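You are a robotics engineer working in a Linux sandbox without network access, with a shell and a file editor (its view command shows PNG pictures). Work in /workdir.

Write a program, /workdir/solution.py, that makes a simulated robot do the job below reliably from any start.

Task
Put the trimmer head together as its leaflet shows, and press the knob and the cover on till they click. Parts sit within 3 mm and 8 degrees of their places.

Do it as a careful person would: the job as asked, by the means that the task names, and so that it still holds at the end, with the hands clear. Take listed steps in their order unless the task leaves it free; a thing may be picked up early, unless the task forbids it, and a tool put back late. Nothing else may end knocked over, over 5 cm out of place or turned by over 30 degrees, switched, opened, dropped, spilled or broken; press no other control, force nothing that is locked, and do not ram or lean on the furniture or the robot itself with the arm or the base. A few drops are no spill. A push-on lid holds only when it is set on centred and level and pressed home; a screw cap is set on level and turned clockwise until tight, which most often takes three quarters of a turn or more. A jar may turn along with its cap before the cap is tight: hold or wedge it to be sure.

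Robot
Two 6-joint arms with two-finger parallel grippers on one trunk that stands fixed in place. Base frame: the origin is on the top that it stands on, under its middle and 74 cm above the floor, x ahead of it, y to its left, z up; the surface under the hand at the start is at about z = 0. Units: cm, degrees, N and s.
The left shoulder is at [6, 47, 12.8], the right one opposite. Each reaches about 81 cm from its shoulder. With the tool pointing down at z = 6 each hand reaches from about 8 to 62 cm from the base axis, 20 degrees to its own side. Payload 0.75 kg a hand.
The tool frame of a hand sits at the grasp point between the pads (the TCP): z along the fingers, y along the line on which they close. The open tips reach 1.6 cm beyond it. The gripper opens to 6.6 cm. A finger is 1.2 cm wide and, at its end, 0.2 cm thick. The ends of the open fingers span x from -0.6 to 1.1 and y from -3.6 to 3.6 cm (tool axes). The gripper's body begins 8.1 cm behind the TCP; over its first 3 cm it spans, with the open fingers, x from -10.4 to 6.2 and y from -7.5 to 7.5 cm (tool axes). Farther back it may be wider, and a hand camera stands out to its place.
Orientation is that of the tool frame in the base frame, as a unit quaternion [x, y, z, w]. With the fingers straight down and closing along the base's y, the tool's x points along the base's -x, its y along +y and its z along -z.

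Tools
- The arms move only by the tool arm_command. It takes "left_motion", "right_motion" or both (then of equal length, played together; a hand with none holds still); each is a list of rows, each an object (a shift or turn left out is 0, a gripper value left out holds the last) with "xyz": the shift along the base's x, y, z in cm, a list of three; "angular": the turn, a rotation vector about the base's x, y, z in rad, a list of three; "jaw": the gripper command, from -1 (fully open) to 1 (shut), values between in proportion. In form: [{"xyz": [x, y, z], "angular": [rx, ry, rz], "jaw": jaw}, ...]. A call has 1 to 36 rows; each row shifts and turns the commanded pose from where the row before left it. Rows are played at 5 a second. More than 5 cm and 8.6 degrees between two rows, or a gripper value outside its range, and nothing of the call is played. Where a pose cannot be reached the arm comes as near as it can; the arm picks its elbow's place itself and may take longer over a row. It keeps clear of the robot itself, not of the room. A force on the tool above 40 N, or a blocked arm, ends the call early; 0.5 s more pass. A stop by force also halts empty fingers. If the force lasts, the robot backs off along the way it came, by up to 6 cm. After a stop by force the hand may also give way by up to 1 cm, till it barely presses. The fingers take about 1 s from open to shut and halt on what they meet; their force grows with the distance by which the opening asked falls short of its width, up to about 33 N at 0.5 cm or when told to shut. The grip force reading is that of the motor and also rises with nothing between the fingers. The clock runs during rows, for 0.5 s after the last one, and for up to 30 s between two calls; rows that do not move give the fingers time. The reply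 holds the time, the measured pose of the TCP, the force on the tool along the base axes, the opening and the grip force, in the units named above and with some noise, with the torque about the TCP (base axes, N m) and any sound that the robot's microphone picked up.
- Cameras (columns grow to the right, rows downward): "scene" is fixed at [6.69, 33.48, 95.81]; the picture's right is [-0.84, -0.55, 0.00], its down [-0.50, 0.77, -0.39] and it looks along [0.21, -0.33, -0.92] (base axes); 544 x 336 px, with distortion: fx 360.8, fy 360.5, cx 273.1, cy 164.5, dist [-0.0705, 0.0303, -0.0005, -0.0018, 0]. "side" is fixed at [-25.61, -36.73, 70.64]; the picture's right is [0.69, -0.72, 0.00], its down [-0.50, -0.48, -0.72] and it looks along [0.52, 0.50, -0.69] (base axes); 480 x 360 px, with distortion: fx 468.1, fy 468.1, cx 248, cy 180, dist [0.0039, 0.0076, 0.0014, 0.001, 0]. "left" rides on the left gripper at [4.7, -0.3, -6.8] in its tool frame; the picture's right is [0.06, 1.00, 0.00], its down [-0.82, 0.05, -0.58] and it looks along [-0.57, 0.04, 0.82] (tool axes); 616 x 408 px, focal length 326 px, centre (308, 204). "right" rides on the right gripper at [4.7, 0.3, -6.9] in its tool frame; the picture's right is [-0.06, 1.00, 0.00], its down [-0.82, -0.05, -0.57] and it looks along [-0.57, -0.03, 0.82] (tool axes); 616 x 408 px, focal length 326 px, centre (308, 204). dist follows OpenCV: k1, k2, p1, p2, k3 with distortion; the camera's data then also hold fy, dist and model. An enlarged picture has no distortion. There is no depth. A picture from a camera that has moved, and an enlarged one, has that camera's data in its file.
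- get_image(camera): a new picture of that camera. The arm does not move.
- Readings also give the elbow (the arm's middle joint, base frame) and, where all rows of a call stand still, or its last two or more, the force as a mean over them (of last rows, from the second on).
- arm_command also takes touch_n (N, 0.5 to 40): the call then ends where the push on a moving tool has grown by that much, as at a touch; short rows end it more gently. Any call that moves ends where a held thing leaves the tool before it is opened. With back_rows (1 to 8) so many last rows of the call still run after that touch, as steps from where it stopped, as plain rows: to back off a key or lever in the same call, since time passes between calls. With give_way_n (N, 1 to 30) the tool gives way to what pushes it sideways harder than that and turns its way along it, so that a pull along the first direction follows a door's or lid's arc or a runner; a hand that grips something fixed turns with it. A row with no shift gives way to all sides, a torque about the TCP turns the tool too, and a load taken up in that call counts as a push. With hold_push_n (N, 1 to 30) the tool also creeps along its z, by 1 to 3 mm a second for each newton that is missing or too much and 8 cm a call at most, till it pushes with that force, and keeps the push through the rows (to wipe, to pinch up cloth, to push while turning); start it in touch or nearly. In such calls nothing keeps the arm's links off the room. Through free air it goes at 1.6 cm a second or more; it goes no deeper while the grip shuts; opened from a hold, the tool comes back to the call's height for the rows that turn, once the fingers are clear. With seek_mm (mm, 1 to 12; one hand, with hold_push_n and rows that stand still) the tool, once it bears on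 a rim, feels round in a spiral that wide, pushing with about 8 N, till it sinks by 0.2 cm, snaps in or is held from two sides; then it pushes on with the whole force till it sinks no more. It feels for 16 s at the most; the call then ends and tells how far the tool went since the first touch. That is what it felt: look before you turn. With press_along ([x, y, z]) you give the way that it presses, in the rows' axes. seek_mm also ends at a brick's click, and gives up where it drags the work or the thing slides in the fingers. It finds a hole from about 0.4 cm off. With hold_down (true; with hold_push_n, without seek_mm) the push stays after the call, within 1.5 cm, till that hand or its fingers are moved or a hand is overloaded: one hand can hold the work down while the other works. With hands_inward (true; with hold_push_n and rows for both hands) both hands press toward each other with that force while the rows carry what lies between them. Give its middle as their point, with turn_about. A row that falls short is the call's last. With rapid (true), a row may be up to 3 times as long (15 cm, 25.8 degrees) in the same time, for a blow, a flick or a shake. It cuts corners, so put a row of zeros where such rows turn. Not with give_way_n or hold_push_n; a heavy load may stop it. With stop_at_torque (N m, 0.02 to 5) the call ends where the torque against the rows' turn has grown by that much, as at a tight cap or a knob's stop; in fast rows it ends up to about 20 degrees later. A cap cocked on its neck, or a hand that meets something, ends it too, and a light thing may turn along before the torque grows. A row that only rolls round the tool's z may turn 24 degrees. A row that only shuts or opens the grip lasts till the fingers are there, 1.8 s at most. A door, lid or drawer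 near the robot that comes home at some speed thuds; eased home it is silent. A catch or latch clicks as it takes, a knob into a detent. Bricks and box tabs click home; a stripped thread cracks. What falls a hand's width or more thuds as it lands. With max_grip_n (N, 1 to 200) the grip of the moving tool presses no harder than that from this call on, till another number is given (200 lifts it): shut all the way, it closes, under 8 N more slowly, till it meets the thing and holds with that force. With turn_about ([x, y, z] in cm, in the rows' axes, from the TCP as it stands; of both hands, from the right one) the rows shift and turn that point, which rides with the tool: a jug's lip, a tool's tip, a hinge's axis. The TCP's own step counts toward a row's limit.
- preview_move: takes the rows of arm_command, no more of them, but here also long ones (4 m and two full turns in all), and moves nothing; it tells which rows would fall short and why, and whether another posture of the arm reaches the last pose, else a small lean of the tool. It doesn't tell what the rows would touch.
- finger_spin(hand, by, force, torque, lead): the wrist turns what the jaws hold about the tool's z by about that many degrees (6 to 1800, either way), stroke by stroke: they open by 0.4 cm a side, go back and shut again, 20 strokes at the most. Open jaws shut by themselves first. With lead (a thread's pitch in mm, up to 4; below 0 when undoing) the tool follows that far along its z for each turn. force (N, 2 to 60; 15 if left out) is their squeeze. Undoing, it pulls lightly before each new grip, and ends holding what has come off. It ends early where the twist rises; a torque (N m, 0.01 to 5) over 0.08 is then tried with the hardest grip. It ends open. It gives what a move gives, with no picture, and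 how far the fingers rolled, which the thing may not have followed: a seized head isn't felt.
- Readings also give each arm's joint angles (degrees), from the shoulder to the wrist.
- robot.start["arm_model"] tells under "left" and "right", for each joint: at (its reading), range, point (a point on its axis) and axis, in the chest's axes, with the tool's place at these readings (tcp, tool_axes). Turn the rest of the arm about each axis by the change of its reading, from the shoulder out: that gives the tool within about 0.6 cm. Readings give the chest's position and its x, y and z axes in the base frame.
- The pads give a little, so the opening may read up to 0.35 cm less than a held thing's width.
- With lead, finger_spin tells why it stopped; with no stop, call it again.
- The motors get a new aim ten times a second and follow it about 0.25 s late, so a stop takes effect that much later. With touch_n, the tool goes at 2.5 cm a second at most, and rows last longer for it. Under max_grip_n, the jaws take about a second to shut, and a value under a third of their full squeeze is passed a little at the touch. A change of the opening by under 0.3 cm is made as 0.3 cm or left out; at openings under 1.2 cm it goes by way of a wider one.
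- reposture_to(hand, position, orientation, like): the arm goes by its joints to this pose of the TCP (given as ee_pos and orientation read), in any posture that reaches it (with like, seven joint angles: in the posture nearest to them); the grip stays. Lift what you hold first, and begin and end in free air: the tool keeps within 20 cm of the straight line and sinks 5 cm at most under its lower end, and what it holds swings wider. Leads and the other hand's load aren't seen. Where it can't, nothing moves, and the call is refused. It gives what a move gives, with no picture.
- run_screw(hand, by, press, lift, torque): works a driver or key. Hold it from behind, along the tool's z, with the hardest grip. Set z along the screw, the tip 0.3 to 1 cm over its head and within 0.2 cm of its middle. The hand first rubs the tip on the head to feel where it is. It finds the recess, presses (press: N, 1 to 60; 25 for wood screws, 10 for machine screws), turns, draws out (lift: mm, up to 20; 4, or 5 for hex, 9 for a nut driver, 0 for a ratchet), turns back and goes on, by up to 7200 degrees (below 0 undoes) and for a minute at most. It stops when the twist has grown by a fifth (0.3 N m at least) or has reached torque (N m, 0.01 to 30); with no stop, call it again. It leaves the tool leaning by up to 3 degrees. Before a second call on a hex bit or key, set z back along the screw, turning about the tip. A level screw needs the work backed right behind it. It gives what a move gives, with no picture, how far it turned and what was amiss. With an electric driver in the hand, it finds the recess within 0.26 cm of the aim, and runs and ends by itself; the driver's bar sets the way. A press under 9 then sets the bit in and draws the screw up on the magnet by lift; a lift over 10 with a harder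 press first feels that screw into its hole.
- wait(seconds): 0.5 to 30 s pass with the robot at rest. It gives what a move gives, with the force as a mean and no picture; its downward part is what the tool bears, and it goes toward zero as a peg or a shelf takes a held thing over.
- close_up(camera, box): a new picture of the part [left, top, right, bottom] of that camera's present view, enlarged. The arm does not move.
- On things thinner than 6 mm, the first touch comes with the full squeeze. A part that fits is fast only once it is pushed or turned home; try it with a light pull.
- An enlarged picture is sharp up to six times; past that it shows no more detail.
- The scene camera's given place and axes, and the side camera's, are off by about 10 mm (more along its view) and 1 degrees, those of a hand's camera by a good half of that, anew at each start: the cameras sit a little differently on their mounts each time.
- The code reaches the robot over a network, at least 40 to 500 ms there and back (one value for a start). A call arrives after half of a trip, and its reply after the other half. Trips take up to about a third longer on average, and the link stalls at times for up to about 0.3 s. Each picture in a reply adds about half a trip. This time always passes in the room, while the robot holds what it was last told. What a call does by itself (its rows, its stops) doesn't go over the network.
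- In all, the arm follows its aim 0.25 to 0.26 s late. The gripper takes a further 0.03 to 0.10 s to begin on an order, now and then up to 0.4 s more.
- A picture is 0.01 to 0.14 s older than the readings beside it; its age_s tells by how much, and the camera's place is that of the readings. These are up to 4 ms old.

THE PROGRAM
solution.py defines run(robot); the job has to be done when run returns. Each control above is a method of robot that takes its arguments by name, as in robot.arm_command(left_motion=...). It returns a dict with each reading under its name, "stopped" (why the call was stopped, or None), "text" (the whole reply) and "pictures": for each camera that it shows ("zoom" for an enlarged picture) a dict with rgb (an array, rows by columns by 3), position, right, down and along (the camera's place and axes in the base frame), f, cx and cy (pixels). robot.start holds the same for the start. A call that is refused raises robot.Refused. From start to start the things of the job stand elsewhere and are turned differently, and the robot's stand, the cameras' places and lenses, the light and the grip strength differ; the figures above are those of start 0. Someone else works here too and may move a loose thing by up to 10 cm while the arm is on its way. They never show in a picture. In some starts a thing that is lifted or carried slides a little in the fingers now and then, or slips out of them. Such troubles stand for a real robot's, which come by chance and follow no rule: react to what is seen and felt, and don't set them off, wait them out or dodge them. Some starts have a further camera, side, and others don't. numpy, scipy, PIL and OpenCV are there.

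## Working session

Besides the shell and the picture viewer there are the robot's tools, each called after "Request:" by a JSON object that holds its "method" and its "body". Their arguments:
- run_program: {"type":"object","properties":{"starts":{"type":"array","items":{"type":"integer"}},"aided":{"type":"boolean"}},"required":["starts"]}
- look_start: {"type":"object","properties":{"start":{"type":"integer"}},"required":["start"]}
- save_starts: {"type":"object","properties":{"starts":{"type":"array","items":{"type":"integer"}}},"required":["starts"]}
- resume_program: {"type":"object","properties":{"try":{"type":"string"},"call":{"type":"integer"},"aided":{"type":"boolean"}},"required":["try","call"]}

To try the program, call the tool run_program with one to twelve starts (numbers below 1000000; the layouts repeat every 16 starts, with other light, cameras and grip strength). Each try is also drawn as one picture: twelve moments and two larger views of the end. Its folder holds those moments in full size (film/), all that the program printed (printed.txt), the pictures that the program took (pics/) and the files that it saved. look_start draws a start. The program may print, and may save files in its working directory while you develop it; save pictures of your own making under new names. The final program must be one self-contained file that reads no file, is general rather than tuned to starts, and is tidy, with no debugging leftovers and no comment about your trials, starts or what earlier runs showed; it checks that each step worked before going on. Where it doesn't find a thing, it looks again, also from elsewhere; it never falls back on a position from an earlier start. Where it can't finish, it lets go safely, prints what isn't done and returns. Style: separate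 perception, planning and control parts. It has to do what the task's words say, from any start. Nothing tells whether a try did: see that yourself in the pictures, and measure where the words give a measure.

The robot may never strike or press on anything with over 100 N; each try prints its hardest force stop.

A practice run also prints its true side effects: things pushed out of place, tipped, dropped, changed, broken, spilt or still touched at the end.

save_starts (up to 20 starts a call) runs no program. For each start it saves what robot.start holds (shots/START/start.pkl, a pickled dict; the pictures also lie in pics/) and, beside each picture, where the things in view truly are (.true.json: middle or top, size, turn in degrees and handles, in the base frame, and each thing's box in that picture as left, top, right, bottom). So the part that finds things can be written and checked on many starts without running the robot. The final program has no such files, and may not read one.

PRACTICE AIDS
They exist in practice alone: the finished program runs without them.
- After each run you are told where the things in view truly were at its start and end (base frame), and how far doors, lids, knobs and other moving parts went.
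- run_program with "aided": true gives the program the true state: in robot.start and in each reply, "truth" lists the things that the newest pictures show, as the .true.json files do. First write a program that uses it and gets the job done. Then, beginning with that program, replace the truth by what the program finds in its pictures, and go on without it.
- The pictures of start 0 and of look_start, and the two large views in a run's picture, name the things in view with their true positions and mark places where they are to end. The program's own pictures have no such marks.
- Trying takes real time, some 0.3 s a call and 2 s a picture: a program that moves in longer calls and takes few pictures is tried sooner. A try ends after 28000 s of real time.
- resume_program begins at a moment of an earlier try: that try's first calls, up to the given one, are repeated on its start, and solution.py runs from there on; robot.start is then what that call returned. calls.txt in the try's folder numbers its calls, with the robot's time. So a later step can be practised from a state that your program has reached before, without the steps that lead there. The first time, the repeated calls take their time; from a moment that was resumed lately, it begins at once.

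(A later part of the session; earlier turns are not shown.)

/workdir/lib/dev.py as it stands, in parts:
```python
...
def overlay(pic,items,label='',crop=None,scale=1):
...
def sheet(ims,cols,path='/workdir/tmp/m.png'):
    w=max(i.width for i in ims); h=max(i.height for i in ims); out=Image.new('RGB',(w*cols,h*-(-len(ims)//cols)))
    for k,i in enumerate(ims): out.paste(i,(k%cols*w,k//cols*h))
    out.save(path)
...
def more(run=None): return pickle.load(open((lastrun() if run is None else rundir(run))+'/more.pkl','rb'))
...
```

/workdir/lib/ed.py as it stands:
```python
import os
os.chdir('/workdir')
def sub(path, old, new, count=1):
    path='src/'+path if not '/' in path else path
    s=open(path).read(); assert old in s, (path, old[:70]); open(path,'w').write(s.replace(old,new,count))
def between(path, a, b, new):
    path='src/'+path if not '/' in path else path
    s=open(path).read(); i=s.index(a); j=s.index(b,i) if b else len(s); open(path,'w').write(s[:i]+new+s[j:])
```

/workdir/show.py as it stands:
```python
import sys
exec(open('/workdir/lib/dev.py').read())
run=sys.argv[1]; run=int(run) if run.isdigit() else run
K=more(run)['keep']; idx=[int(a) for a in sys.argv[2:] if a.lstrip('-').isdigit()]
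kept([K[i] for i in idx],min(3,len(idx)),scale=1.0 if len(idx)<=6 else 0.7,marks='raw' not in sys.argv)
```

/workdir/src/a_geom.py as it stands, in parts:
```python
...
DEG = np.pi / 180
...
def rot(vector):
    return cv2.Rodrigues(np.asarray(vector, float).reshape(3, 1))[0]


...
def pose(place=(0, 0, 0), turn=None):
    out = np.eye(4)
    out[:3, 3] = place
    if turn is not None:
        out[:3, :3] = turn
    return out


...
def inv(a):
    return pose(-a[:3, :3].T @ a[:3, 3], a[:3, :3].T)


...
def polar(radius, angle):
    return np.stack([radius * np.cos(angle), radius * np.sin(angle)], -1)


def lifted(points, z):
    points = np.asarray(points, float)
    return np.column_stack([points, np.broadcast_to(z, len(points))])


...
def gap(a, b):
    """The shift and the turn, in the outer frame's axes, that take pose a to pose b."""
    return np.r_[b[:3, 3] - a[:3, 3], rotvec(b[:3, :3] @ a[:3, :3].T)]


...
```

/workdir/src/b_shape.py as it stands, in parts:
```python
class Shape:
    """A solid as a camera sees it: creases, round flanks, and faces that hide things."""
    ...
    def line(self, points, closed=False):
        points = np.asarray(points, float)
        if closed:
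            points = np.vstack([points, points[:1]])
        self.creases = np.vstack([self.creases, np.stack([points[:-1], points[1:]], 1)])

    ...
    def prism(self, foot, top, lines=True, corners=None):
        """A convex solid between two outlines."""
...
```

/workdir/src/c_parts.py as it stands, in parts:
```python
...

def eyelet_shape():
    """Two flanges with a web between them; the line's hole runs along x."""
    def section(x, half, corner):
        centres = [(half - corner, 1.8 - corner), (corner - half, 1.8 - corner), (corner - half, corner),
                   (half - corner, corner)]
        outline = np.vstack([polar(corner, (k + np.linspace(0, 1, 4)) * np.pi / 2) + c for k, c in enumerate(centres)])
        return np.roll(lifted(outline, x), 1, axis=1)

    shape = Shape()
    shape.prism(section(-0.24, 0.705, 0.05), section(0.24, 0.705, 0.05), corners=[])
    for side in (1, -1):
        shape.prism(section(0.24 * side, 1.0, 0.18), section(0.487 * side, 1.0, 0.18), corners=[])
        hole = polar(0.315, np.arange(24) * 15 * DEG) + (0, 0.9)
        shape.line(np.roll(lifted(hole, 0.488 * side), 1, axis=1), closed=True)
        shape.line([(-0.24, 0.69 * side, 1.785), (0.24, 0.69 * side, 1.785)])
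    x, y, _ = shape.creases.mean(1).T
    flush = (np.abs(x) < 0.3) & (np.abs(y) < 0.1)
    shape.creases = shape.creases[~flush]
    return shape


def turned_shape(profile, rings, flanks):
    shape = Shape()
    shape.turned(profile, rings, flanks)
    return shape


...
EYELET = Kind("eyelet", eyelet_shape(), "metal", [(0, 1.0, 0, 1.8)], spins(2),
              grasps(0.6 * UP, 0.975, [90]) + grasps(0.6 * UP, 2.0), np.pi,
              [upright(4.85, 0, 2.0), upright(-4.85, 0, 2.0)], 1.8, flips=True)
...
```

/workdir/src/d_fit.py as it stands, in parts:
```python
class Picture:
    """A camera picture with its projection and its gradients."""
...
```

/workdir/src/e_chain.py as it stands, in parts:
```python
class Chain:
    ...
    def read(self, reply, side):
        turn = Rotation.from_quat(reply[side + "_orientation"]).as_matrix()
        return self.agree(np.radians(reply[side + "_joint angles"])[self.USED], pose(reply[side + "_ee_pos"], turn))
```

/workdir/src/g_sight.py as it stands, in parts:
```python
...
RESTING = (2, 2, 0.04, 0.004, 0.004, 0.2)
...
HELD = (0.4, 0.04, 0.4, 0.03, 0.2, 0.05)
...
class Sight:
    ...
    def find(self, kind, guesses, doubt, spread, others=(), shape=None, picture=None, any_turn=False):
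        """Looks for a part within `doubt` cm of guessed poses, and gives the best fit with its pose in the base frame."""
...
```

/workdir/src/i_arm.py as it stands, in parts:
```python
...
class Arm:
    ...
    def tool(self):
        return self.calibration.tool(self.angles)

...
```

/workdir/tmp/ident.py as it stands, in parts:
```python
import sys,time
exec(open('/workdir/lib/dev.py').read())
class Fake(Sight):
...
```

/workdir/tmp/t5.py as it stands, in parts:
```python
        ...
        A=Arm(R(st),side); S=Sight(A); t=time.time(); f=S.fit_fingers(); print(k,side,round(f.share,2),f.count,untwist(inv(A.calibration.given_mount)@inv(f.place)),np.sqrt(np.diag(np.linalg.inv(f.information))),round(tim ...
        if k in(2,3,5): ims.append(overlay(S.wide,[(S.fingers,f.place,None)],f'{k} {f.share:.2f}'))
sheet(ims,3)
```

```bash
cd /workdir && sed -n 195,330p runs/026_start0/notes.txt | cut -c1-165
```

```text
[163] TAKE right eyelet   cpu 47
[164]     r 12r tip [24.07 -7.49  9.8 ] w6.6 [0.3, 0.3, 3.4]  
[166]   find#110 r eyelet REST 0.87 n125 at [23.99 -7.48 -0.02] yaw 29.9 d [-0.03  0.04 -0.02] [ 0.  -0.   0.1]
[167]     r 7r tip [24.13 -7.45  2.81] w3.0 [0.1, -0.7, 2.5]  
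[169]   find#111 r eyelet REST 0.85 n185 at [24.   -7.47 -0.03] yaw 29.9 d [ 0.    0.01 -0.03] [0.1 0.  0. ]
[170]     r 7r tip [24.1  -7.44  0.64] w3.0 [0.0, 0.5, 2.3]  
[171]     r 4r tip [23.99 -7.52  0.63] w3.0 [-0.5, 0.8, -0.8]  
[173]   find#112 r eyelet REST 0.84 n239 at [23.97 -7.47 -0.02] yaw 29.9 d [-0.03  0.   -0.02] [ 0.1  0.1 -0. ]
[174]     r 6r tip [23.84 -7.52  0.66] w0.88 [-1.5, -1.6, 0.8]  
[176]   find#113 r eyelet REST 0.82 n202 at [23.79 -7.54 -0.01] yaw 29.4 d [-0.18 -0.07 -0.01] [-0.4  1.  -0.5]
[177]     r 5r tip [23.84 -7.47  1.99] w0.88 [1.2, 3.8, -2.9]  part [23.79 -7.49  1.33] t0.2 y29.7 
[177] FIT right  cpu 48
[177] PEER right  cpu 48
[178]     r 21r tip [33.71 -6.16  7.05] w0.88 [-3.2, -2.6, 0.9]  part [33.71 -6.11  6.4 ] t0.5 y-77.1 
[180]   find#114 r eyelet HELD 0.82 n190 at [33.64 -6.17  6.36] yaw -76.6 d [-0.08 -0.08 -0.01] [-0.1  5.1  0.5]
[180]   find#115 r eyelet HELD 0.85 n179 at [33.72 -6.15  6.39] yaw -76.8 d [-0.   -0.07  0.02] [0.9 0.4 0.3]
[181]   find#116 r housing REST 0.85 n337 at [32.61 -1.47  0.01] yaw -76.9 d [-0.01 -0.01  0.01] [0.  0.  0.1]
[182]     r 3r tip [33.73 -6.17  7.01] w0.88 [-4.3, -7.1, -1.2]  part [33.73 -6.19  6.37] t0.2 y-77.2 
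[183]     r 7r tip [33.76 -6.19  5.25] w0.88 [-1.4, -2.1, 2.6]  part [33.75 -6.22  4.61] t0.1 y-77.0 
[185]   find#117 r eyelet HELD 0.84 n189 at [33.67 -6.22  4.53] yaw -76.8 d [-0.08 -0.01 -0.03] [-1.   4.9  0.2]
[185]   find#118 r eyelet HELD 0.84 n188 at [33.67 -6.22  4.53] yaw -76.9 d [-0.08 -0.02 -0.03] [-1.1  4.7  0.1]
[186]   find#119 r housing REST 0.85 n298 at [32.63 -1.43  0.03] yaw -76.9 d [0.02 0.04 0.03] [ 0.1 -0.  -0.1]
[187]     r 11r tip [33.73 -6.11  4.4 ] w0.88 [5.5, 7.3, -2.4]  part [33.7  -6.14  3.73] t0.4 y-76.7 
[188]     r 4r tip [33.72 -6.19  4.65] w0.88 [2.0, 1.7, -0.6]  part [33.69 -6.22  3.98] t0.3 y-76.9 
[189]     r 4r tip [33.82 -6.06  4.64] w0.88 [2.6, 4.5, -1.1]  part [33.79 -6.09  3.97] t0.2 y-77.1 
[190]     r 4r tip [33.81 -6.1   4.64] w0.88 [4.0, 4.0, 0.5]  part [33.78 -6.13  3.97] t0.2 y-76.8 
[191]     r 4r tip [33.82 -6.12  4.64] w0.88 [0.7, 3.3, 0.7]  part [33.79 -6.15  3.97] t0.2 y-77.0 
[192]     r 4r tip [33.78 -6.15  4.58] w0.88 [1.5, 2.8, -0.3]  part [33.75 -6.18  3.91] t0.2 y-77.1 
[193]     r 6r tip [33.58 -6.21  4.26] w0.88 [-1.2, -1.5, 1.4]  part [33.55 -6.24  3.59] t0.2 y-76.8 
[194]     r 7r tip [33.66 -6.2   3.9 ] w0.88 [-2.9, -5.3, 0.9]  part [33.63 -6.23  3.23] t0.2 y-76.9 
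[195]     r 7r tip [33.61 -6.26  3.49] w0.88 [-2.9, -4.4, 1.6]  part [33.58 -6.29  2.82] t0.2 y-77.0 
[196]     r 7r tip [33.73 -6.02  3.31] w0.88 [-0.1, -0.3, 3.3]  part [33.7  -6.04  2.64] t0.3 y-76.8 
[197]     r 7r tip [33.79 -5.97  3.28] w0.88 [0.3, -0.3, 4.9]  part [33.77 -5.99  2.61] t0.5 y-77.0 
[198]     r 4r tip [33.6  -6.19  3.22] w0.88 [-1.0, -2.0, 4.2]  part [33.57 -6.22  2.54] t0.3 y-76.6 
[199]     r 4r tip [33.59 -6.2   3.19] w0.88 [0.7, -0.6, 4.3]  part [33.55 -6.23  2.52] t0.3 y-76.6 
[200]     r 8r tip [33.57 -6.27  4.84] w0.88 [-0.7, -0.7, -4.5]  part [33.54 -6.3   4.17] t0.6 y-76.7 
[201]     r 3r tip [33.67 -6.24  4.91] w0.88 [-2.0, -1.6, -2.6]  part [33.64 -6.27  4.24] t0.4 y-76.9 
[202]     r 4r tip [33.63 -6.32  5.02] w0.88 [-2.3, -2.7, -2.8]  part [33.59 -6.36  4.35] t0.7 y-77.0 
[203]     r 4r tip [33.61 -6.23  5.05] w0.88 [-1.6, -1.7, -2.1]  part [33.58 -6.26  4.38] t0.5 y-76.6 
[204]     r 4r tip [33.83 -6.    5.16] w0.88 [1.8, 1.6, -0.2]  part [33.8  -6.03  4.49] t0.3 y-77.2 
[205]     r 4r tip [33.76 -6.13  5.17] w0.88 [1.2, 1.1, -1.1]  part [33.73 -6.17  4.5 ] t0.2 y-76.9 
[207]   find#120 r eyelet HELD 0.85 n178 at [33.77 -6.06  4.47] yaw -76.7 d [ 0.03 -0.   -0.01] [ 0.3 -3.   0. ]
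[207]   find#121 r eyelet HELD 0.83 n194 at [33.72 -6.07  4.48] yaw -76.8 d [-0.02 -0.02  0.01] [-0.6  0.3 -0. ]
[207]   find#122 r housing REST 0.84 n269 at [32.36 -1.69 -0.  ] yaw -77.6 d [-0.26 -0.25 -0.  ] [-0.1 -0.  -0.7]
[208]     r 6r tip [33.51 -6.36  4.69] w0.88 [6.5, 10.3, -2.8]  part [33.47 -6.4   4.03] t0.0 y-77.8 
[209]     r 4r tip [33.4  -6.35  4.66] w0.88 [0.0, 0.9, -1.3]  part [33.35 -6.39  4.  ] t0.3 y-77.4 
[210]     r 4r tip [33.43 -6.46  4.68] w0.88 [-2.0, -3.3, -0.9]  part [33.39 -6.51  4.01] t0.4 y-77.8 
[211]     r 4r tip [33.43 -6.39  4.7 ] w0.88 [-1.7, -1.9, -2.6]  part [33.39 -6.43  4.04] t0.2 y-77.4 
[212]     r 6r tip [33.5  -6.33  4.42] w0.88 [2.9, 3.8, 1.0]  part [33.46 -6.37  3.76] t0.4 y-77.6 
[213]     r 6r tip [33.57 -6.3   4.26] w0.88 [-1.5, -2.9, 1.9]  part [33.54 -6.33  3.6 ] t0.5 y-77.6 
[214]     r 7r tip [33.61 -6.19  4.1 ] w0.88 [0.7, 1.1, 1.8]  part [33.58 -6.23  3.43] t0.8 y-77.4 
[215]     r 7r tip [33.57 -6.26  3.92] w0.88 [2.4, 1.7, 3.0]  part [33.54 -6.29  3.26] t0.6 y-77.7 
[216]     r 7r tip [33.45 -6.35  3.68] w0.88 [-4.2, -6.6, 1.3]  part [33.41 -6.38  3.02] t0.3 y-77.7 
[217]     r 6r tip [33.53 -6.26  3.51] w0.88 [-2.3, -2.6, 0.8]  part [33.49 -6.3   2.85] t0.4 y-77.5 
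[218]     r 7r tip [33.5  -6.28  3.39] w0.88 [-1.6, -2.8, 2.5]  part [33.46 -6.32  2.73] t0.4 y-77.5 
[219]     r 4r tip [33.4  -6.45  3.35] w0.88 [-1.8, -4.5, 3.5]  part [33.35 -6.49  2.69] t0.1 y-77.4 
[220]     r 4r tip [33.39 -6.46  3.33] w0.88 [-0.1, -1.3, 3.2]  part [33.34 -6.5   2.67] t0.2 y-77.4 
[221]     r 8r tip [33.39 -6.46  4.87] w0.88 [0.5, 1.5, -4.5]  part [33.35 -6.5   4.21] t0.4 y-77.2 
[222]     r 3r tip [33.4  -6.42  5.  ] w0.88 [3.0, 5.1, -3.1]  part [33.36 -6.46  4.34] t0.2 y-77.5 
[224]   find#123 r eyelet HELD 0.84 n196 at [33.38 -6.43  4.34] yaw -77.4 d [ 0.02  0.   -0.02] [-0.1 -0.2  0. ]
[224]   find#124 r eyelet HELD 0.84 n196 at [33.38 -6.43  4.34] yaw -77.4 d [ 0.02  0.   -0.02] [-0.1 -0.2  0. ]
[224]   find#125 r housing REST 0.84 n247 at [32.35 -1.77  0.01] yaw -77.8 d [-0.02 -0.08  0.01] [ 0.  -0.  -0.2]
[225]     r 4r tip [33.36 -6.37  4.8 ] w0.88 [3.6, 6.1, 0.5]  part [33.33 -6.4   4.12] t0.3 y-77.9 
[226]     r 4r tip [33.47 -6.37  4.82] w0.88 [2.1, 3.1, -1.5]  part [33.45 -6.41  4.14] t0.6 y-77.5 
[227]     r 4r tip [33.31 -6.35  4.97] w0.88 [0.4, 0.7, -1.4]  part [33.28 -6.39  4.29] t0.2 y-77.3 
[228]     r 4r tip [33.34 -6.4   4.99] w0.88 [-3.3, -4.8, -2.1]  part [33.31 -6.44  4.31] t0.1 y-77.9 
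[229]     r 4r tip [33.45 -6.42  4.98] w0.88 [-1.5, -3.0, -0.9]  part [33.42 -6.46  4.3 ] t0.4 y-78.1 
[230]     r 4r tip [33.44 -6.49  5.01] w0.88 [-2.9, -4.8, -1.4]  part [33.41 -6.53  4.33] t0.5 y-77.5 
[231]     r 4r tip [33.34 -6.35  5.06] w0.88 [-3.2, -3.6, -2.0]  part [33.32 -6.38  4.38] t0.2 y-77.6 
[232]     r 4r tip [33.51 -6.29  5.07] w0.88 [2.9, 4.6, -1.0]  part [33.48 -6.32  4.39] t0.6 y-77.8 
[233]     r 4r tip [33.49 -6.37  5.07] w0.88 [-0.5, -0.1, -0.2]  part [33.47 -6.4   4.39] t0.5 y-77.9 
[234]     r 4r tip [33.48 -6.4   5.08] w0.88 [0.1, -0.5, -1.3]  part [33.46 -6.44  4.4 ] t0.5 y-77.8 
[235]     r 4r tip [33.48 -6.45  5.11] w0.88 [-3.2, -5.3, -1.7]  part [33.46 -6.49  4.43] t0.5 y-77.5 
[236]     r 7r tip [33.36 -6.34  4.97] w0.88 [-1.2, -0.7, 2.2]  part [33.33 -6.37  4.3 ] t0.2 y-77.6 
[237]     r 4r tip [33.39 -6.37  4.92] w0.88 [0.0, -0.4, 3.1]  part [33.36 -6.4   4.24] t0.2 y-77.3 
[238]     r 4r tip [33.25 -6.44  4.75] w0.88 [0.5, 2.4, 2.6]  part [33.22 -6.48  4.07] t0.1 y-77.3 
[239]     r 7r tip [33.36 -6.35  4.55] w0.88 [-3.3, -5.3, 0.5]  part [33.33 -6.39  3.87] t0.1 y-77.3 
[240]     r 7r tip [33.39 -6.23  4.51] w0.88 [1.9, 3.6, 4.6]  part [33.36 -6.26  3.83] t0.5 y-77.9 
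[241]     r 4r tip [33.47 -6.14  5.08] w0.88 [1.5, 2.1, -3.5]  part [33.45 -6.17  4.41] t0.6 y-78.0 
[242]     r 3r tip [33.36 -6.25  5.25] w0.88 [5.5, 9.4, -1.3]  part [33.33 -6.28  4.58] t0.2 y-77.3 
[243]     r 4r tip [33.43 -6.32  5.26] w0.88 [3.0, 4.4, -0.2]  part [33.41 -6.36  4.58] t0.3 y-78.0 
[244]     r 4r tip [33.43 -6.5   5.27] w0.88 [-3.3, -3.9, -2.2]  part [33.41 -6.54  4.59] t0.6 y-78.1 
[246]   find#126 r eyelet HELD 0.84 n193 at [33.42 -6.52  4.57] yaw -78.0 d [ 0.    0.01 -0.  ] [ 0.2 -0.   0. ]
[246]   find#127 r eyelet HELD 0.84 n193 at [33.42 -6.52  4.57] yaw -78.0 d [ 0.    0.01 -0.  ] [ 0.2 -0.   0. ]
[246]   find#128 r housing REST 0.84 n249 at [32.34 -1.79 -0.  ] yaw -77.8 d [-0.01 -0.02 -0.  ] [ 0. -0. -0.]
[247]     r 5r tip [33.37 -6.32  5.17] w0.88 [1.4, 2.9, 1.0]  part [33.35 -6.35  4.49] t0.4 y-77.6 
[248]     r 4r tip [33.36 -6.43  4.9 ] w0.88 [-0.7, 0.0, -0.7]  part [33.34 -6.46  4.22] t0.5 y-77.9 
[249]     r 4r tip [33.31 -6.48  4.91] w0.88 [-1.7, -2.7, -1.5]  part [33.29 -6.51  4.23] t0.3 y-78.0 
[250]     r 4r tip [33.31 -6.44  4.92] w0.88 [-1.3, -2.5, 0.0]  part [33.29 -6.47  4.24] t0.4 y-77.4 
[251]     r 4r tip [33.41 -6.37  4.93] w0.88 [-0.4, 1.1, -0.4]  part [33.39 -6.4   4.25] t0.7 y-78.0 
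[252]     r 4r tip [33.33 -6.44  4.92] w0.88 [-1.0, -0.1, 0.1]  part [33.31 -6.46  4.24] t0.4 y-77.5 
[253]     r 4r tip [33.3  -6.49  4.91] w0.88 [-1.0, -0.9, -0.8]  part [33.27 -6.52  4.23] t0.2 y-77.4 
[254]     r 4r tip [33.32 -6.52  4.91] w0.88 [-0.5, 0.3, -1.6]  part [33.29 -6.55  4.23] t0.3 y-77.9 
[255]     r 4r tip [33.43 -6.38  4.91] w0.88 [3.2, 5.4, 0.6]  part [33.41 -6.4   4.23] t0.7 y-77.9 
[256]     r 4r tip [33.32 -6.5   4.88] w0.88 [-0.2, -0.9, -0.4]  part [33.3  -6.53  4.2 ] t0.4 y-78.1 
[257]     r 4r tip [33.35 -6.46  4.89] w0.88 [-0.5, 0.9, 0.1]  part [33.33 -6.49  4.21] t0.5 y-78.0 
[258]     r 6r tip [33.32 -6.42  4.81] w0.88 [-2.1, -3.1, 1.9]  part [33.3  -6.45  4.13] t0.4 y-77.8 
[259]     r 4r tip [33.13 -6.58  4.61] w0.88 [1.1, 1.5, 1.1]  part [33.11 -6.62  3.93] t0.3 y-77.4 
[260]     r 7r tip [33.28 -6.42  4.52] w0.88 [-4.8, -6.4, 1.4]  part [33.26 -6.45  3.84] t0.2 y-77.7 
[261]     r 4r tip [33.27 -6.46  4.51] w0.88 [-0.9, -1.6, 5.3]  part [33.24 -6.49  3.83] t0.1 y-77.4 
[262]     r 4r tip [33.23 -6.53  4.88] w0.88 [-0.9, 1.2, -5.0]  part [33.2  -6.57  4.2 ] t0.2 y-77.0 
[263]     r 3r tip [33.2  -6.47  5.13] w0.88 [-2.6, -1.8, -2.3]  part [33.18 -6.5   4.45] t0.2 y-77.2 
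[264]     r 4r tip [33.46 -6.53  5.15] w0.88 [1.0, 3.2, -0.7]  part [33.44 -6.56  4.47] t0.5 y-78.2 
[266]   find#129 r eyelet HELD 0.83 n193 at [33.44 -6.54  4.45] yaw -78.2 d [-0.01 -0.    0.01] [-0.   0.1 -0. ]
[266]   find#130 r eyelet HELD 0.83 n193 at [33.44 -6.54  4.45] yaw -78.2 d [-0.01 -0.    0.01] [-0.   0.1 -0. ]
[266]   find#131 r housing REST 0.84 n252 at [32.37 -1.92 -0.01] yaw -78.4 d [ 0.03 -0.13 -0.01] [-0.  -0.  -0.6]
[267]     r 5r tip [33.42 -6.73  4.69] w0.88 [4.1, 6.6, -0.7]  part [33.39 -6.76  4.02] t0.1 y-78.3 
[268]     r 4r tip [33.4  -6.71  4.7 ] w0.88 [-1.0, -0.1, -1.8]  part [33.37 -6.74  4.03] t0.1 y-78.3 
[269]     r 6r tip [33.35 -6.8   4.38] w0.88 [-3.9, -4.0, 0.8]  part [33.32 -6.83  3.71] t0.1 y-78.6 
[270]     r 7r tip [33.43 -6.71  4.08] w0.88 [-4.5, -5.9, -0.1]  part [33.39 -6.74  3.41] t0.1 y-78.5 
[271]     r 6r tip [33.41 -6.67  3.87] w0.88 [1.2, 3.2, 1.9]  part [33.37 -6.7   3.2 ] t0.3 y-78.2 
[272]     r 6r tip [33.42 -6.63  3.78] w0.88 [-3.3, -3.3, 1.0]  part [33.39 -6.66  3.11] t0.4 y-78.2 
[273]     r 4r tip [33.37 -6.8   3.62] w0.88 [0.9, 1.2, 2.0]  part [33.34 -6.83  2.95] t0.0 y-78.2 
[274]     r 7r tip [33.44 -6.68  3.46] w0.88 [-2.7, -4.2, 1.3]  part [33.41 -6.71  2.79] t0.2 y-78.4 
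[275]     r 6r tip [33.5  -6.57  3.44] w0.88 [0.2, 0.1, 3.5]  part [33.47 -6.59  2.77] t0.6 y-78.5 
[276]     r 4r tip [33.37 -6.77  3.39] w0.88 [0.5, -0.4, 2.4]  part [33.34 -6.8   2.72] t0.1 y-78.3 
[277]     r 8r tip [33.38 -6.76  4.96] w0.88 [-0.5, -0.6, -3.9]  part [33.34 -6.8   4.29] t0.3 y-78.3 
[278]     r 3r tip [33.35 -6.72  5.  ] w0.88 [1.4, 1.9, -2.0]  part [33.31 -6.76  4.33] t0.2 y-78.5 
[280]   find#132 r eyelet HELD 0.86 n181 at [33.4  -6.74  4.33] yaw -78.6 d [0.09 0.01 0.03] [ 0.9 -4.9 -0.1]
[280]   find#133 r eyelet HELD 0.84 n196 at [33.32 -6.76  4.3 ] yaw -78.4 d [ 0.   -0.   -0.01] [-0.2  0.1 -0. ]
[280]   find#134 r housing REST 0.85 n248 at [32.37 -2.11  0.  ] yaw -78.8 d [-0.  -0.2  0. ] [ 0.  -0.  -0.4]
[281]     r 4r tip [33.38 -6.74  4.73] w0.88 [3.5, 6.7, -0.4]  part [33.35 -6.77  4.05] t0.0 y-79.1 
[282]     r 4r tip [33.31 -6.85  4.72] w0.88 [-0.5, -1.2, -1.5]  part [33.28 -6.88  4.04] t0.3 y-78.8 
[283]     r 4r tip [33.32 -6.82  4.74] w0.88 [-1.6, -1.9, -2.6]  part [33.29 -6.85  4.07] t0.3 y-78.7 
[284]     r 4r tip [33.4  -6.67  4.76] w0.88 [2.0, 3.0, -0.1]  part [33.37 -6.71  4.08] t0.2 y-78.7 
[285]     r 4r tip [33.36 -6.79  4.78] w0.88 [-1.2, -1.1, -1.3]  part [33.33 -6.83  4.11] t0.1 y-79.1 
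[286]     r 6r tip [33.27 -6.92  4.41] w0.88 [0.8, 0.6, -0.7]  part [33.24 -6.95  3.73] t0.2 y-78.5 
[287]     r 7r tip [33.31 -6.83  4.18] w0.88 [-3.2, -5.0, 1.4]  part [33.28 -6.87  3.5 ] t0.2 y-78.8 
[288]     r 7r tip [33.39 -6.68  4.03] w0.88 [0.8, 2.1, 3.0]  part [33.36 -6.71  3.36] t0.5 y-78.6 
[289]     r 4r tip [33.22 -6.96  3.81] w0.88 [-0.3, -1.2, 1.7]  part [33.19 -7.    3.14] t0.4 y-78.5 
[290]     r 7r tip [33.37 -6.72  3.67] w0.88 [-0.3, 0.1, 0.4]  part [33.34 -6.75  2.99] t0.2 y-78.6 
[291]     r 4r tip [33.2  -6.86  3.52] w0.88 [-0.1, -1.0, 2.9]  part [33.16 -6.9   2.84] t0.4 y-78.5 
[292]     r 7r tip [33.21 -6.89  4.96] w0.88 [0.1, 0.2, -4.2]  part [33.18 -6.93  4.29] t0.5 y-78.4 
[293]     r 3r tip [33.29 -6.79  5.08] w0.88 [4.2, 7.1, -2.3]  part [33.25 -6.83  4.4 ] t0.2 y-78.6 
[295]   find#135 r eyelet HELD 0.83 n200 at [33.24 -6.82  4.38] yaw -78.5 d [-0.04 -0.01 -0.03] [-0.4  1.6  0. ]
[295]   find#136 r eyelet HELD 0.83 n200 at [33.24 -6.82  4.38] yaw -78.5 d [-0.04 -0.01 -0.03] [-0.4  1.6  0. ]
```

```bash
cd /workdir && python3 show.py 026_start0 113 114 115 117 120 121
```

```text
(no output)
```

View /workdir/tmp/m.png

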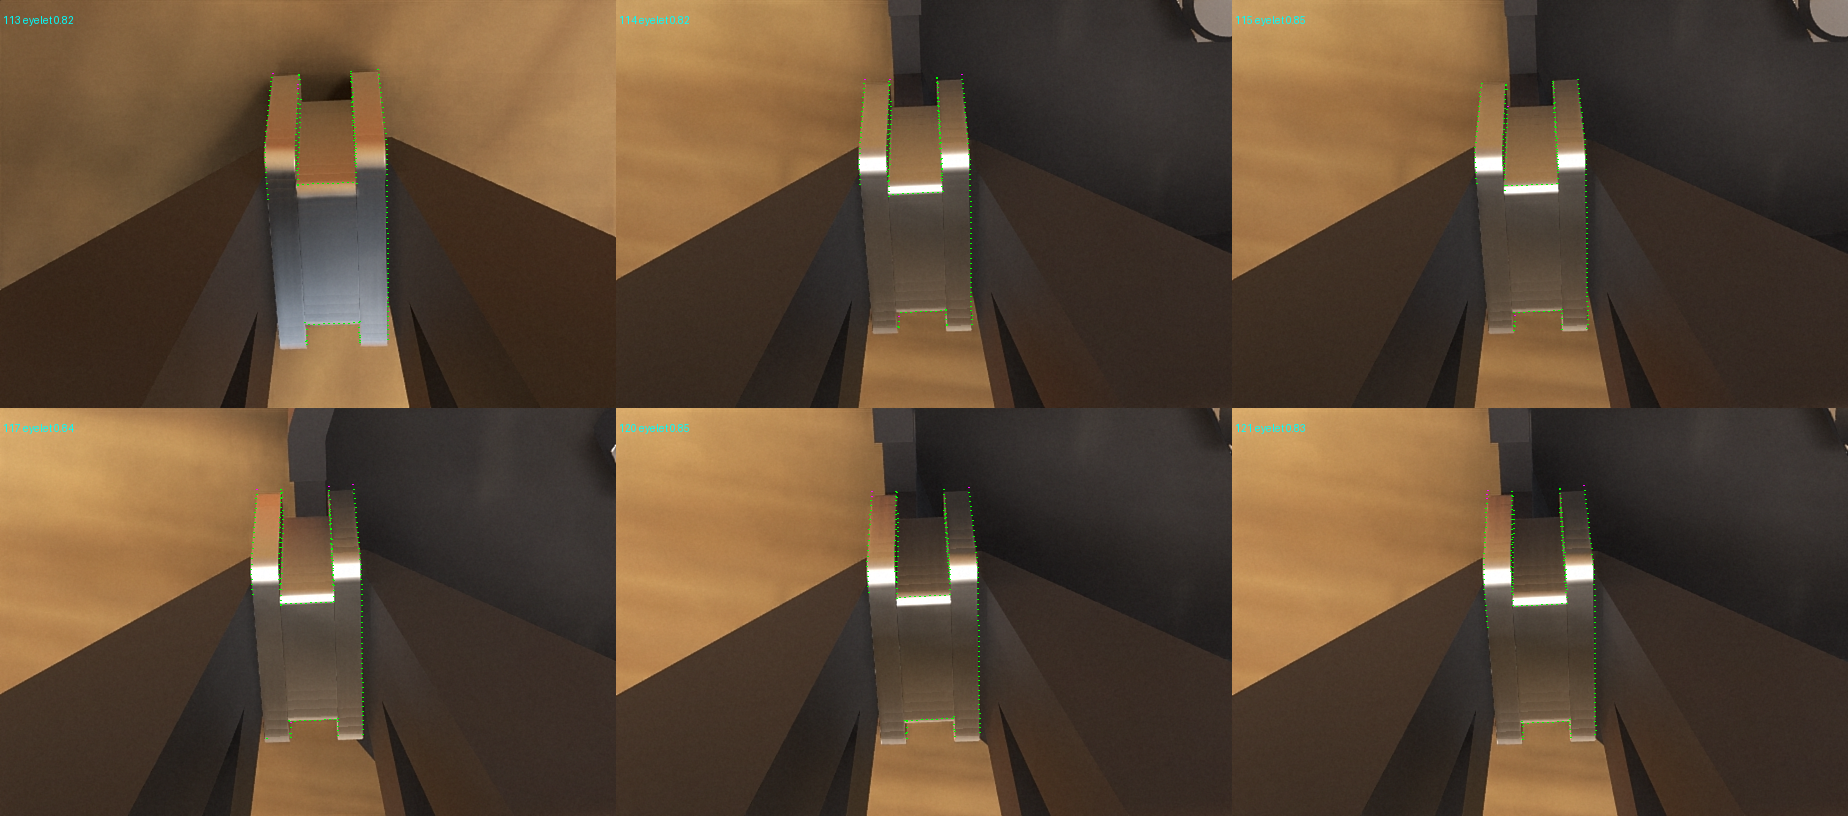

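```bash
cd /workdir && python3 - <<'EOF'
exec(open('lib/ed.py').read())
between('c_parts.py','def eyelet_shape():','def turned_shape','''def eyelet_shape():
    """Two flanges with a web between them; the line's hole runs along x."""
    shape = Shape()
    for x0, x1, half, corner in [(-0.24, 0.24, 0.705, WEBR), (0.24, 0.487, 1.0, 0.18), (-0.24, -0.487, 1.0, 0.18)]:
        centres = np.array([(1, 1), (-1, 1), (-1, -1), (1, -1)]) * (half - corner, 0.9 - corner) + (0, 0.9)
        outline = np.vstack([polar(corner, (k + np.linspace(0, 1, 4)) * np.pi / 2) + c for k, c in enumerate(centres)])
        shape.prism(*(np.roll(lifted(outline, x), 1, axis=1) for x in (x0, x1)), corners=[])
        shape.wires += [(np.array([(x0, y, z), (x1, y, z)]), corner) for y, z in centres]
    for x in (-0.488, 0.488):
        shape.line(np.roll(lifted(polar(0.315, np.arange(24) * 15 * DEG) + (0, 0.9), x), 1, axis=1), closed=True)
    x, y, _ = shape.creases.mean(1).T
    flush = (np.abs(x) < 0.3) & (np.abs(y) < 0.1)
    shape.creases = shape.creases[~flush]
    return shape


'''.replace('WEBR','0.05'))
EOF
cat > tmp/held.py <<'EOF'
exec(open('/workdir/lib/dev.py').read())
class Fake(Sight):
    def __init__(s,k): s.k=k
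    eye=property(lambda s:s.k['eye']); tool=property(lambda s:s.k['tool'])
    def screens(s,others=()): return s.k['screens']
ims=[]
for run in ('026_start0','026_start8','026_start7','026_start4'):
    K=more(run)['keep']; ref=None; n=0
    for i,k in enumerate(K):
        if k['kind']!='eyelet': continue
        s=Fake(k); pic=Picture(k['pic'])
        if k['spread']==RESTING and k['doubt']==0.5:
            f=s.find(EYELET,[s.eye@k['place']],0.1,RESTING,picture=pic); ref=inv(s.tool)@f.found; print(run,i,'grasp',round(f.share,2),f.count); n=0
        if k['spread']==HELD and len(k['guesses'])==3 and n<4:
            n+=1; known=s.tool@ref
            sw=[known@pose(turn=rot(ref[1,:3]*l*DEG)) for l in (0,-12,12)]
            f=s.find(EYELET,sw,0.7,HELD,picture=pic); d=gap(ref,inv(s.tool)@f.found)
            g=s.find(EYELET,[known],0.0,(0.01,)*3+(0.003,)*3,picture=pic); e=gap(ref,inv(s.tool)@g.found)
            print('   ',i,f'{f.share:.2f}',d[:3].round(2),(d[3:]/DEG).round(1),f'tight {g.share:.2f}',e[:3].round(2),(e[3:]/DEG).round(1))
            if n==1: ims.append(overlay(pic,[(EYELET.shape,f.place,k['screens'])],f'{run} {i}'))
sheet(ims[:9],3)
EOF
python3 tmp/held.py
```

```text
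026_start0 104 grasp 0.78 278
    105 0.75 [0.   0.01 0.01] [-0.2  0.  -0.1] tight 0.75 [0. 0. 0.] [-0.1 -0.  -0. ]
026_start0 113 grasp 0.8 249
    114 0.81 [-0.   -0.01  0.02] [ 0.3  0.5 -0.2] tight 0.80 [-0. -0.  0.] [ 0.2  0.1 -0.1]
    117 0.83 [-0.   -0.01  0.02] [ 0.3  0.5 -0.2] tight 0.82 [-0. -0.  0.] [ 0.1  0.1 -0.1]
    120 0.84 [ 0.   -0.02  0.01] [ 0.8  0.7 -0.2] tight 0.82 [-0. -0.  0.] [ 0.3  0.2 -0.2]
    123 0.82 [-0.   -0.02  0.02] [ 0.9  0.8 -0.2] tight 0.80 [-0.   -0.01  0.  ] [ 0.4  0.1 -0.2]
026_start0 158 grasp 0.78 282
    159 0.82 [ 0.   -0.01 -0.  ] [0.3 0.4 0.1] tight 0.81 [-0. -0. -0.] [ 0.1  0.1 -0. ]
    162 0.83 [ 0.01 -0.01 -0.01] [0.2 0.4 0. ] tight 0.83 [-0. -0. -0.] [0.1 0.1 0. ]
    165 0.82 [ 0.02 -0.01 -0.02] [ 0.3  0.4 -0. ] tight 0.82 [ 0. -0. -0.] [ 0.1  0.1 -0. ]
026_start0 173 grasp 0.76 240
    174 0.81 [ 0.02  0.   -0.02] [-0.1  0.6 -0. ] tight 0.81 [-0.    0.   -0.01] [-0.1  0.2  0. ]
    177 0.81 [ 0.02  0.01 -0.03] [-0.2  0.6 -0.1] tight 0.80 [-0.    0.   -0.01] [-0.1  0.2 -0. ]
    180 0.80 [ 0.02  0.01 -0.01] [-0.3  1.1 -0.1] tight 0.79 [ 0.  0. -0.] [-0.1  0.2 -0. ]
026_start8 67 grasp 0.79 278
    68 0.83 [-0.04 -0.01  0.09] [ 0.2 -0.1 -0.1] tight 0.80 [ 0.   -0.    0.01] [ 0.1 -0.1 -0.1]
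    71 0.81 [-0.04 -0.01  0.09] [ 0.2 -0.2 -0.2] tight 0.81 [0.   0.   0.02] [ 0.1 -0.1 -0.1]
    74 0.83 [-0.01 -0.    0.05] [ 0.1 -0.   0. ] tight 0.82 [0.01 0.   0.01] [ 0.1 -0.1  0. ]
026_start8 82 grasp 0.83 234
    83 0.81 [ 0.01  0.   -0.  ] [-0.1  0.5 -0. ] tight 0.81 [-0.  0. -0.] [-0.   0.2 -0. ]
    86 0.82 [ 0.01  0.   -0.01] [-0.1  0.6 -0.1] tight 0.82 [-0.  0. -0.] [-0.   0.2 -0.1]
    89 0.78 [ 0.02  0.01 -0.02] [-0.2  0.6  0. ] tight 0.77 [ 0.  0. -0.] [-0.1  0.1 -0. ]
026_start7 80 grasp 0.8 274
    81 0.82 [-0.03  0.01  0.11] [-0.2  0.1 -0. ] tight 0.80 [0.   0.   0.02] [-0.  -0.1 -0. ]
    84 0.82 [-0.03  0.01  0.11] [-0.1  0.3 -0.1] tight 0.80 [-0.    0.    0.01] [-0.1  0.  -0.1]
    87 0.75 [-0.01  0.01  0.07] [-0.3  0.1 -0.2] tight 0.76 [0.01 0.   0.01] [-0.1 -0.  -0.1]
026_start7 95 grasp 0.76 269
    96 0.79 [0. 0. 0.] [-0.1  0.3 -0.1] tight 0.78 [0. 0. 0.] [-0.   0.1 -0. ]
    99 0.80 [0.   0.01 0.01] [-0.1  0.4 -0. ] tight 0.79 [-0.  0.  0.] [-0.1  0.1  0. ]
    102 0.79 [0.   0.   0.02] [-0.1  0.6 -0.2] tight 0.79 [-0.  0.  0.] [-0.   0.1 -0.1]
026_start4 67 grasp 0.85 309
    68 0.81 [-0.01  0.    0.  ] [-0.1  0.5  0.1] tight 0.81 [-0.01  0.   -0.  ] [-0.   0.2  0.1]
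    71 0.84 [-0.01  0.    0.01] [ 0.   0.4 -0. ] tight 0.83 [-0.01  0.    0.  ] [0.  0.1 0. ]
    74 0.79 [ 0.    0.01 -0.  ] [-0.3  0.5  0.2] tight 0.78 [-0.    0.01 -0.  ] [-0.1  0.1  0.1]
026_start4 84 grasp 0.82 299
    85 0.81 [-0.01  0.    0.03] [-0.1 -0.1 -0. ] tight 0.81 [0.   0.   0.01] [-0. -0. -0.]
    88 0.82 [-0.01  0.    0.02] [-0.1 -0.4 -0. ] tight 0.82 [0.   0.   0.01] [-0.  -0.1 -0. ]
    91 0.86 [-0.  0.  0.] [-0.  -0.4 -0. ] tight 0.86 [0.01 0.   0.  ] [ 0.  -0.1 -0. ]
```

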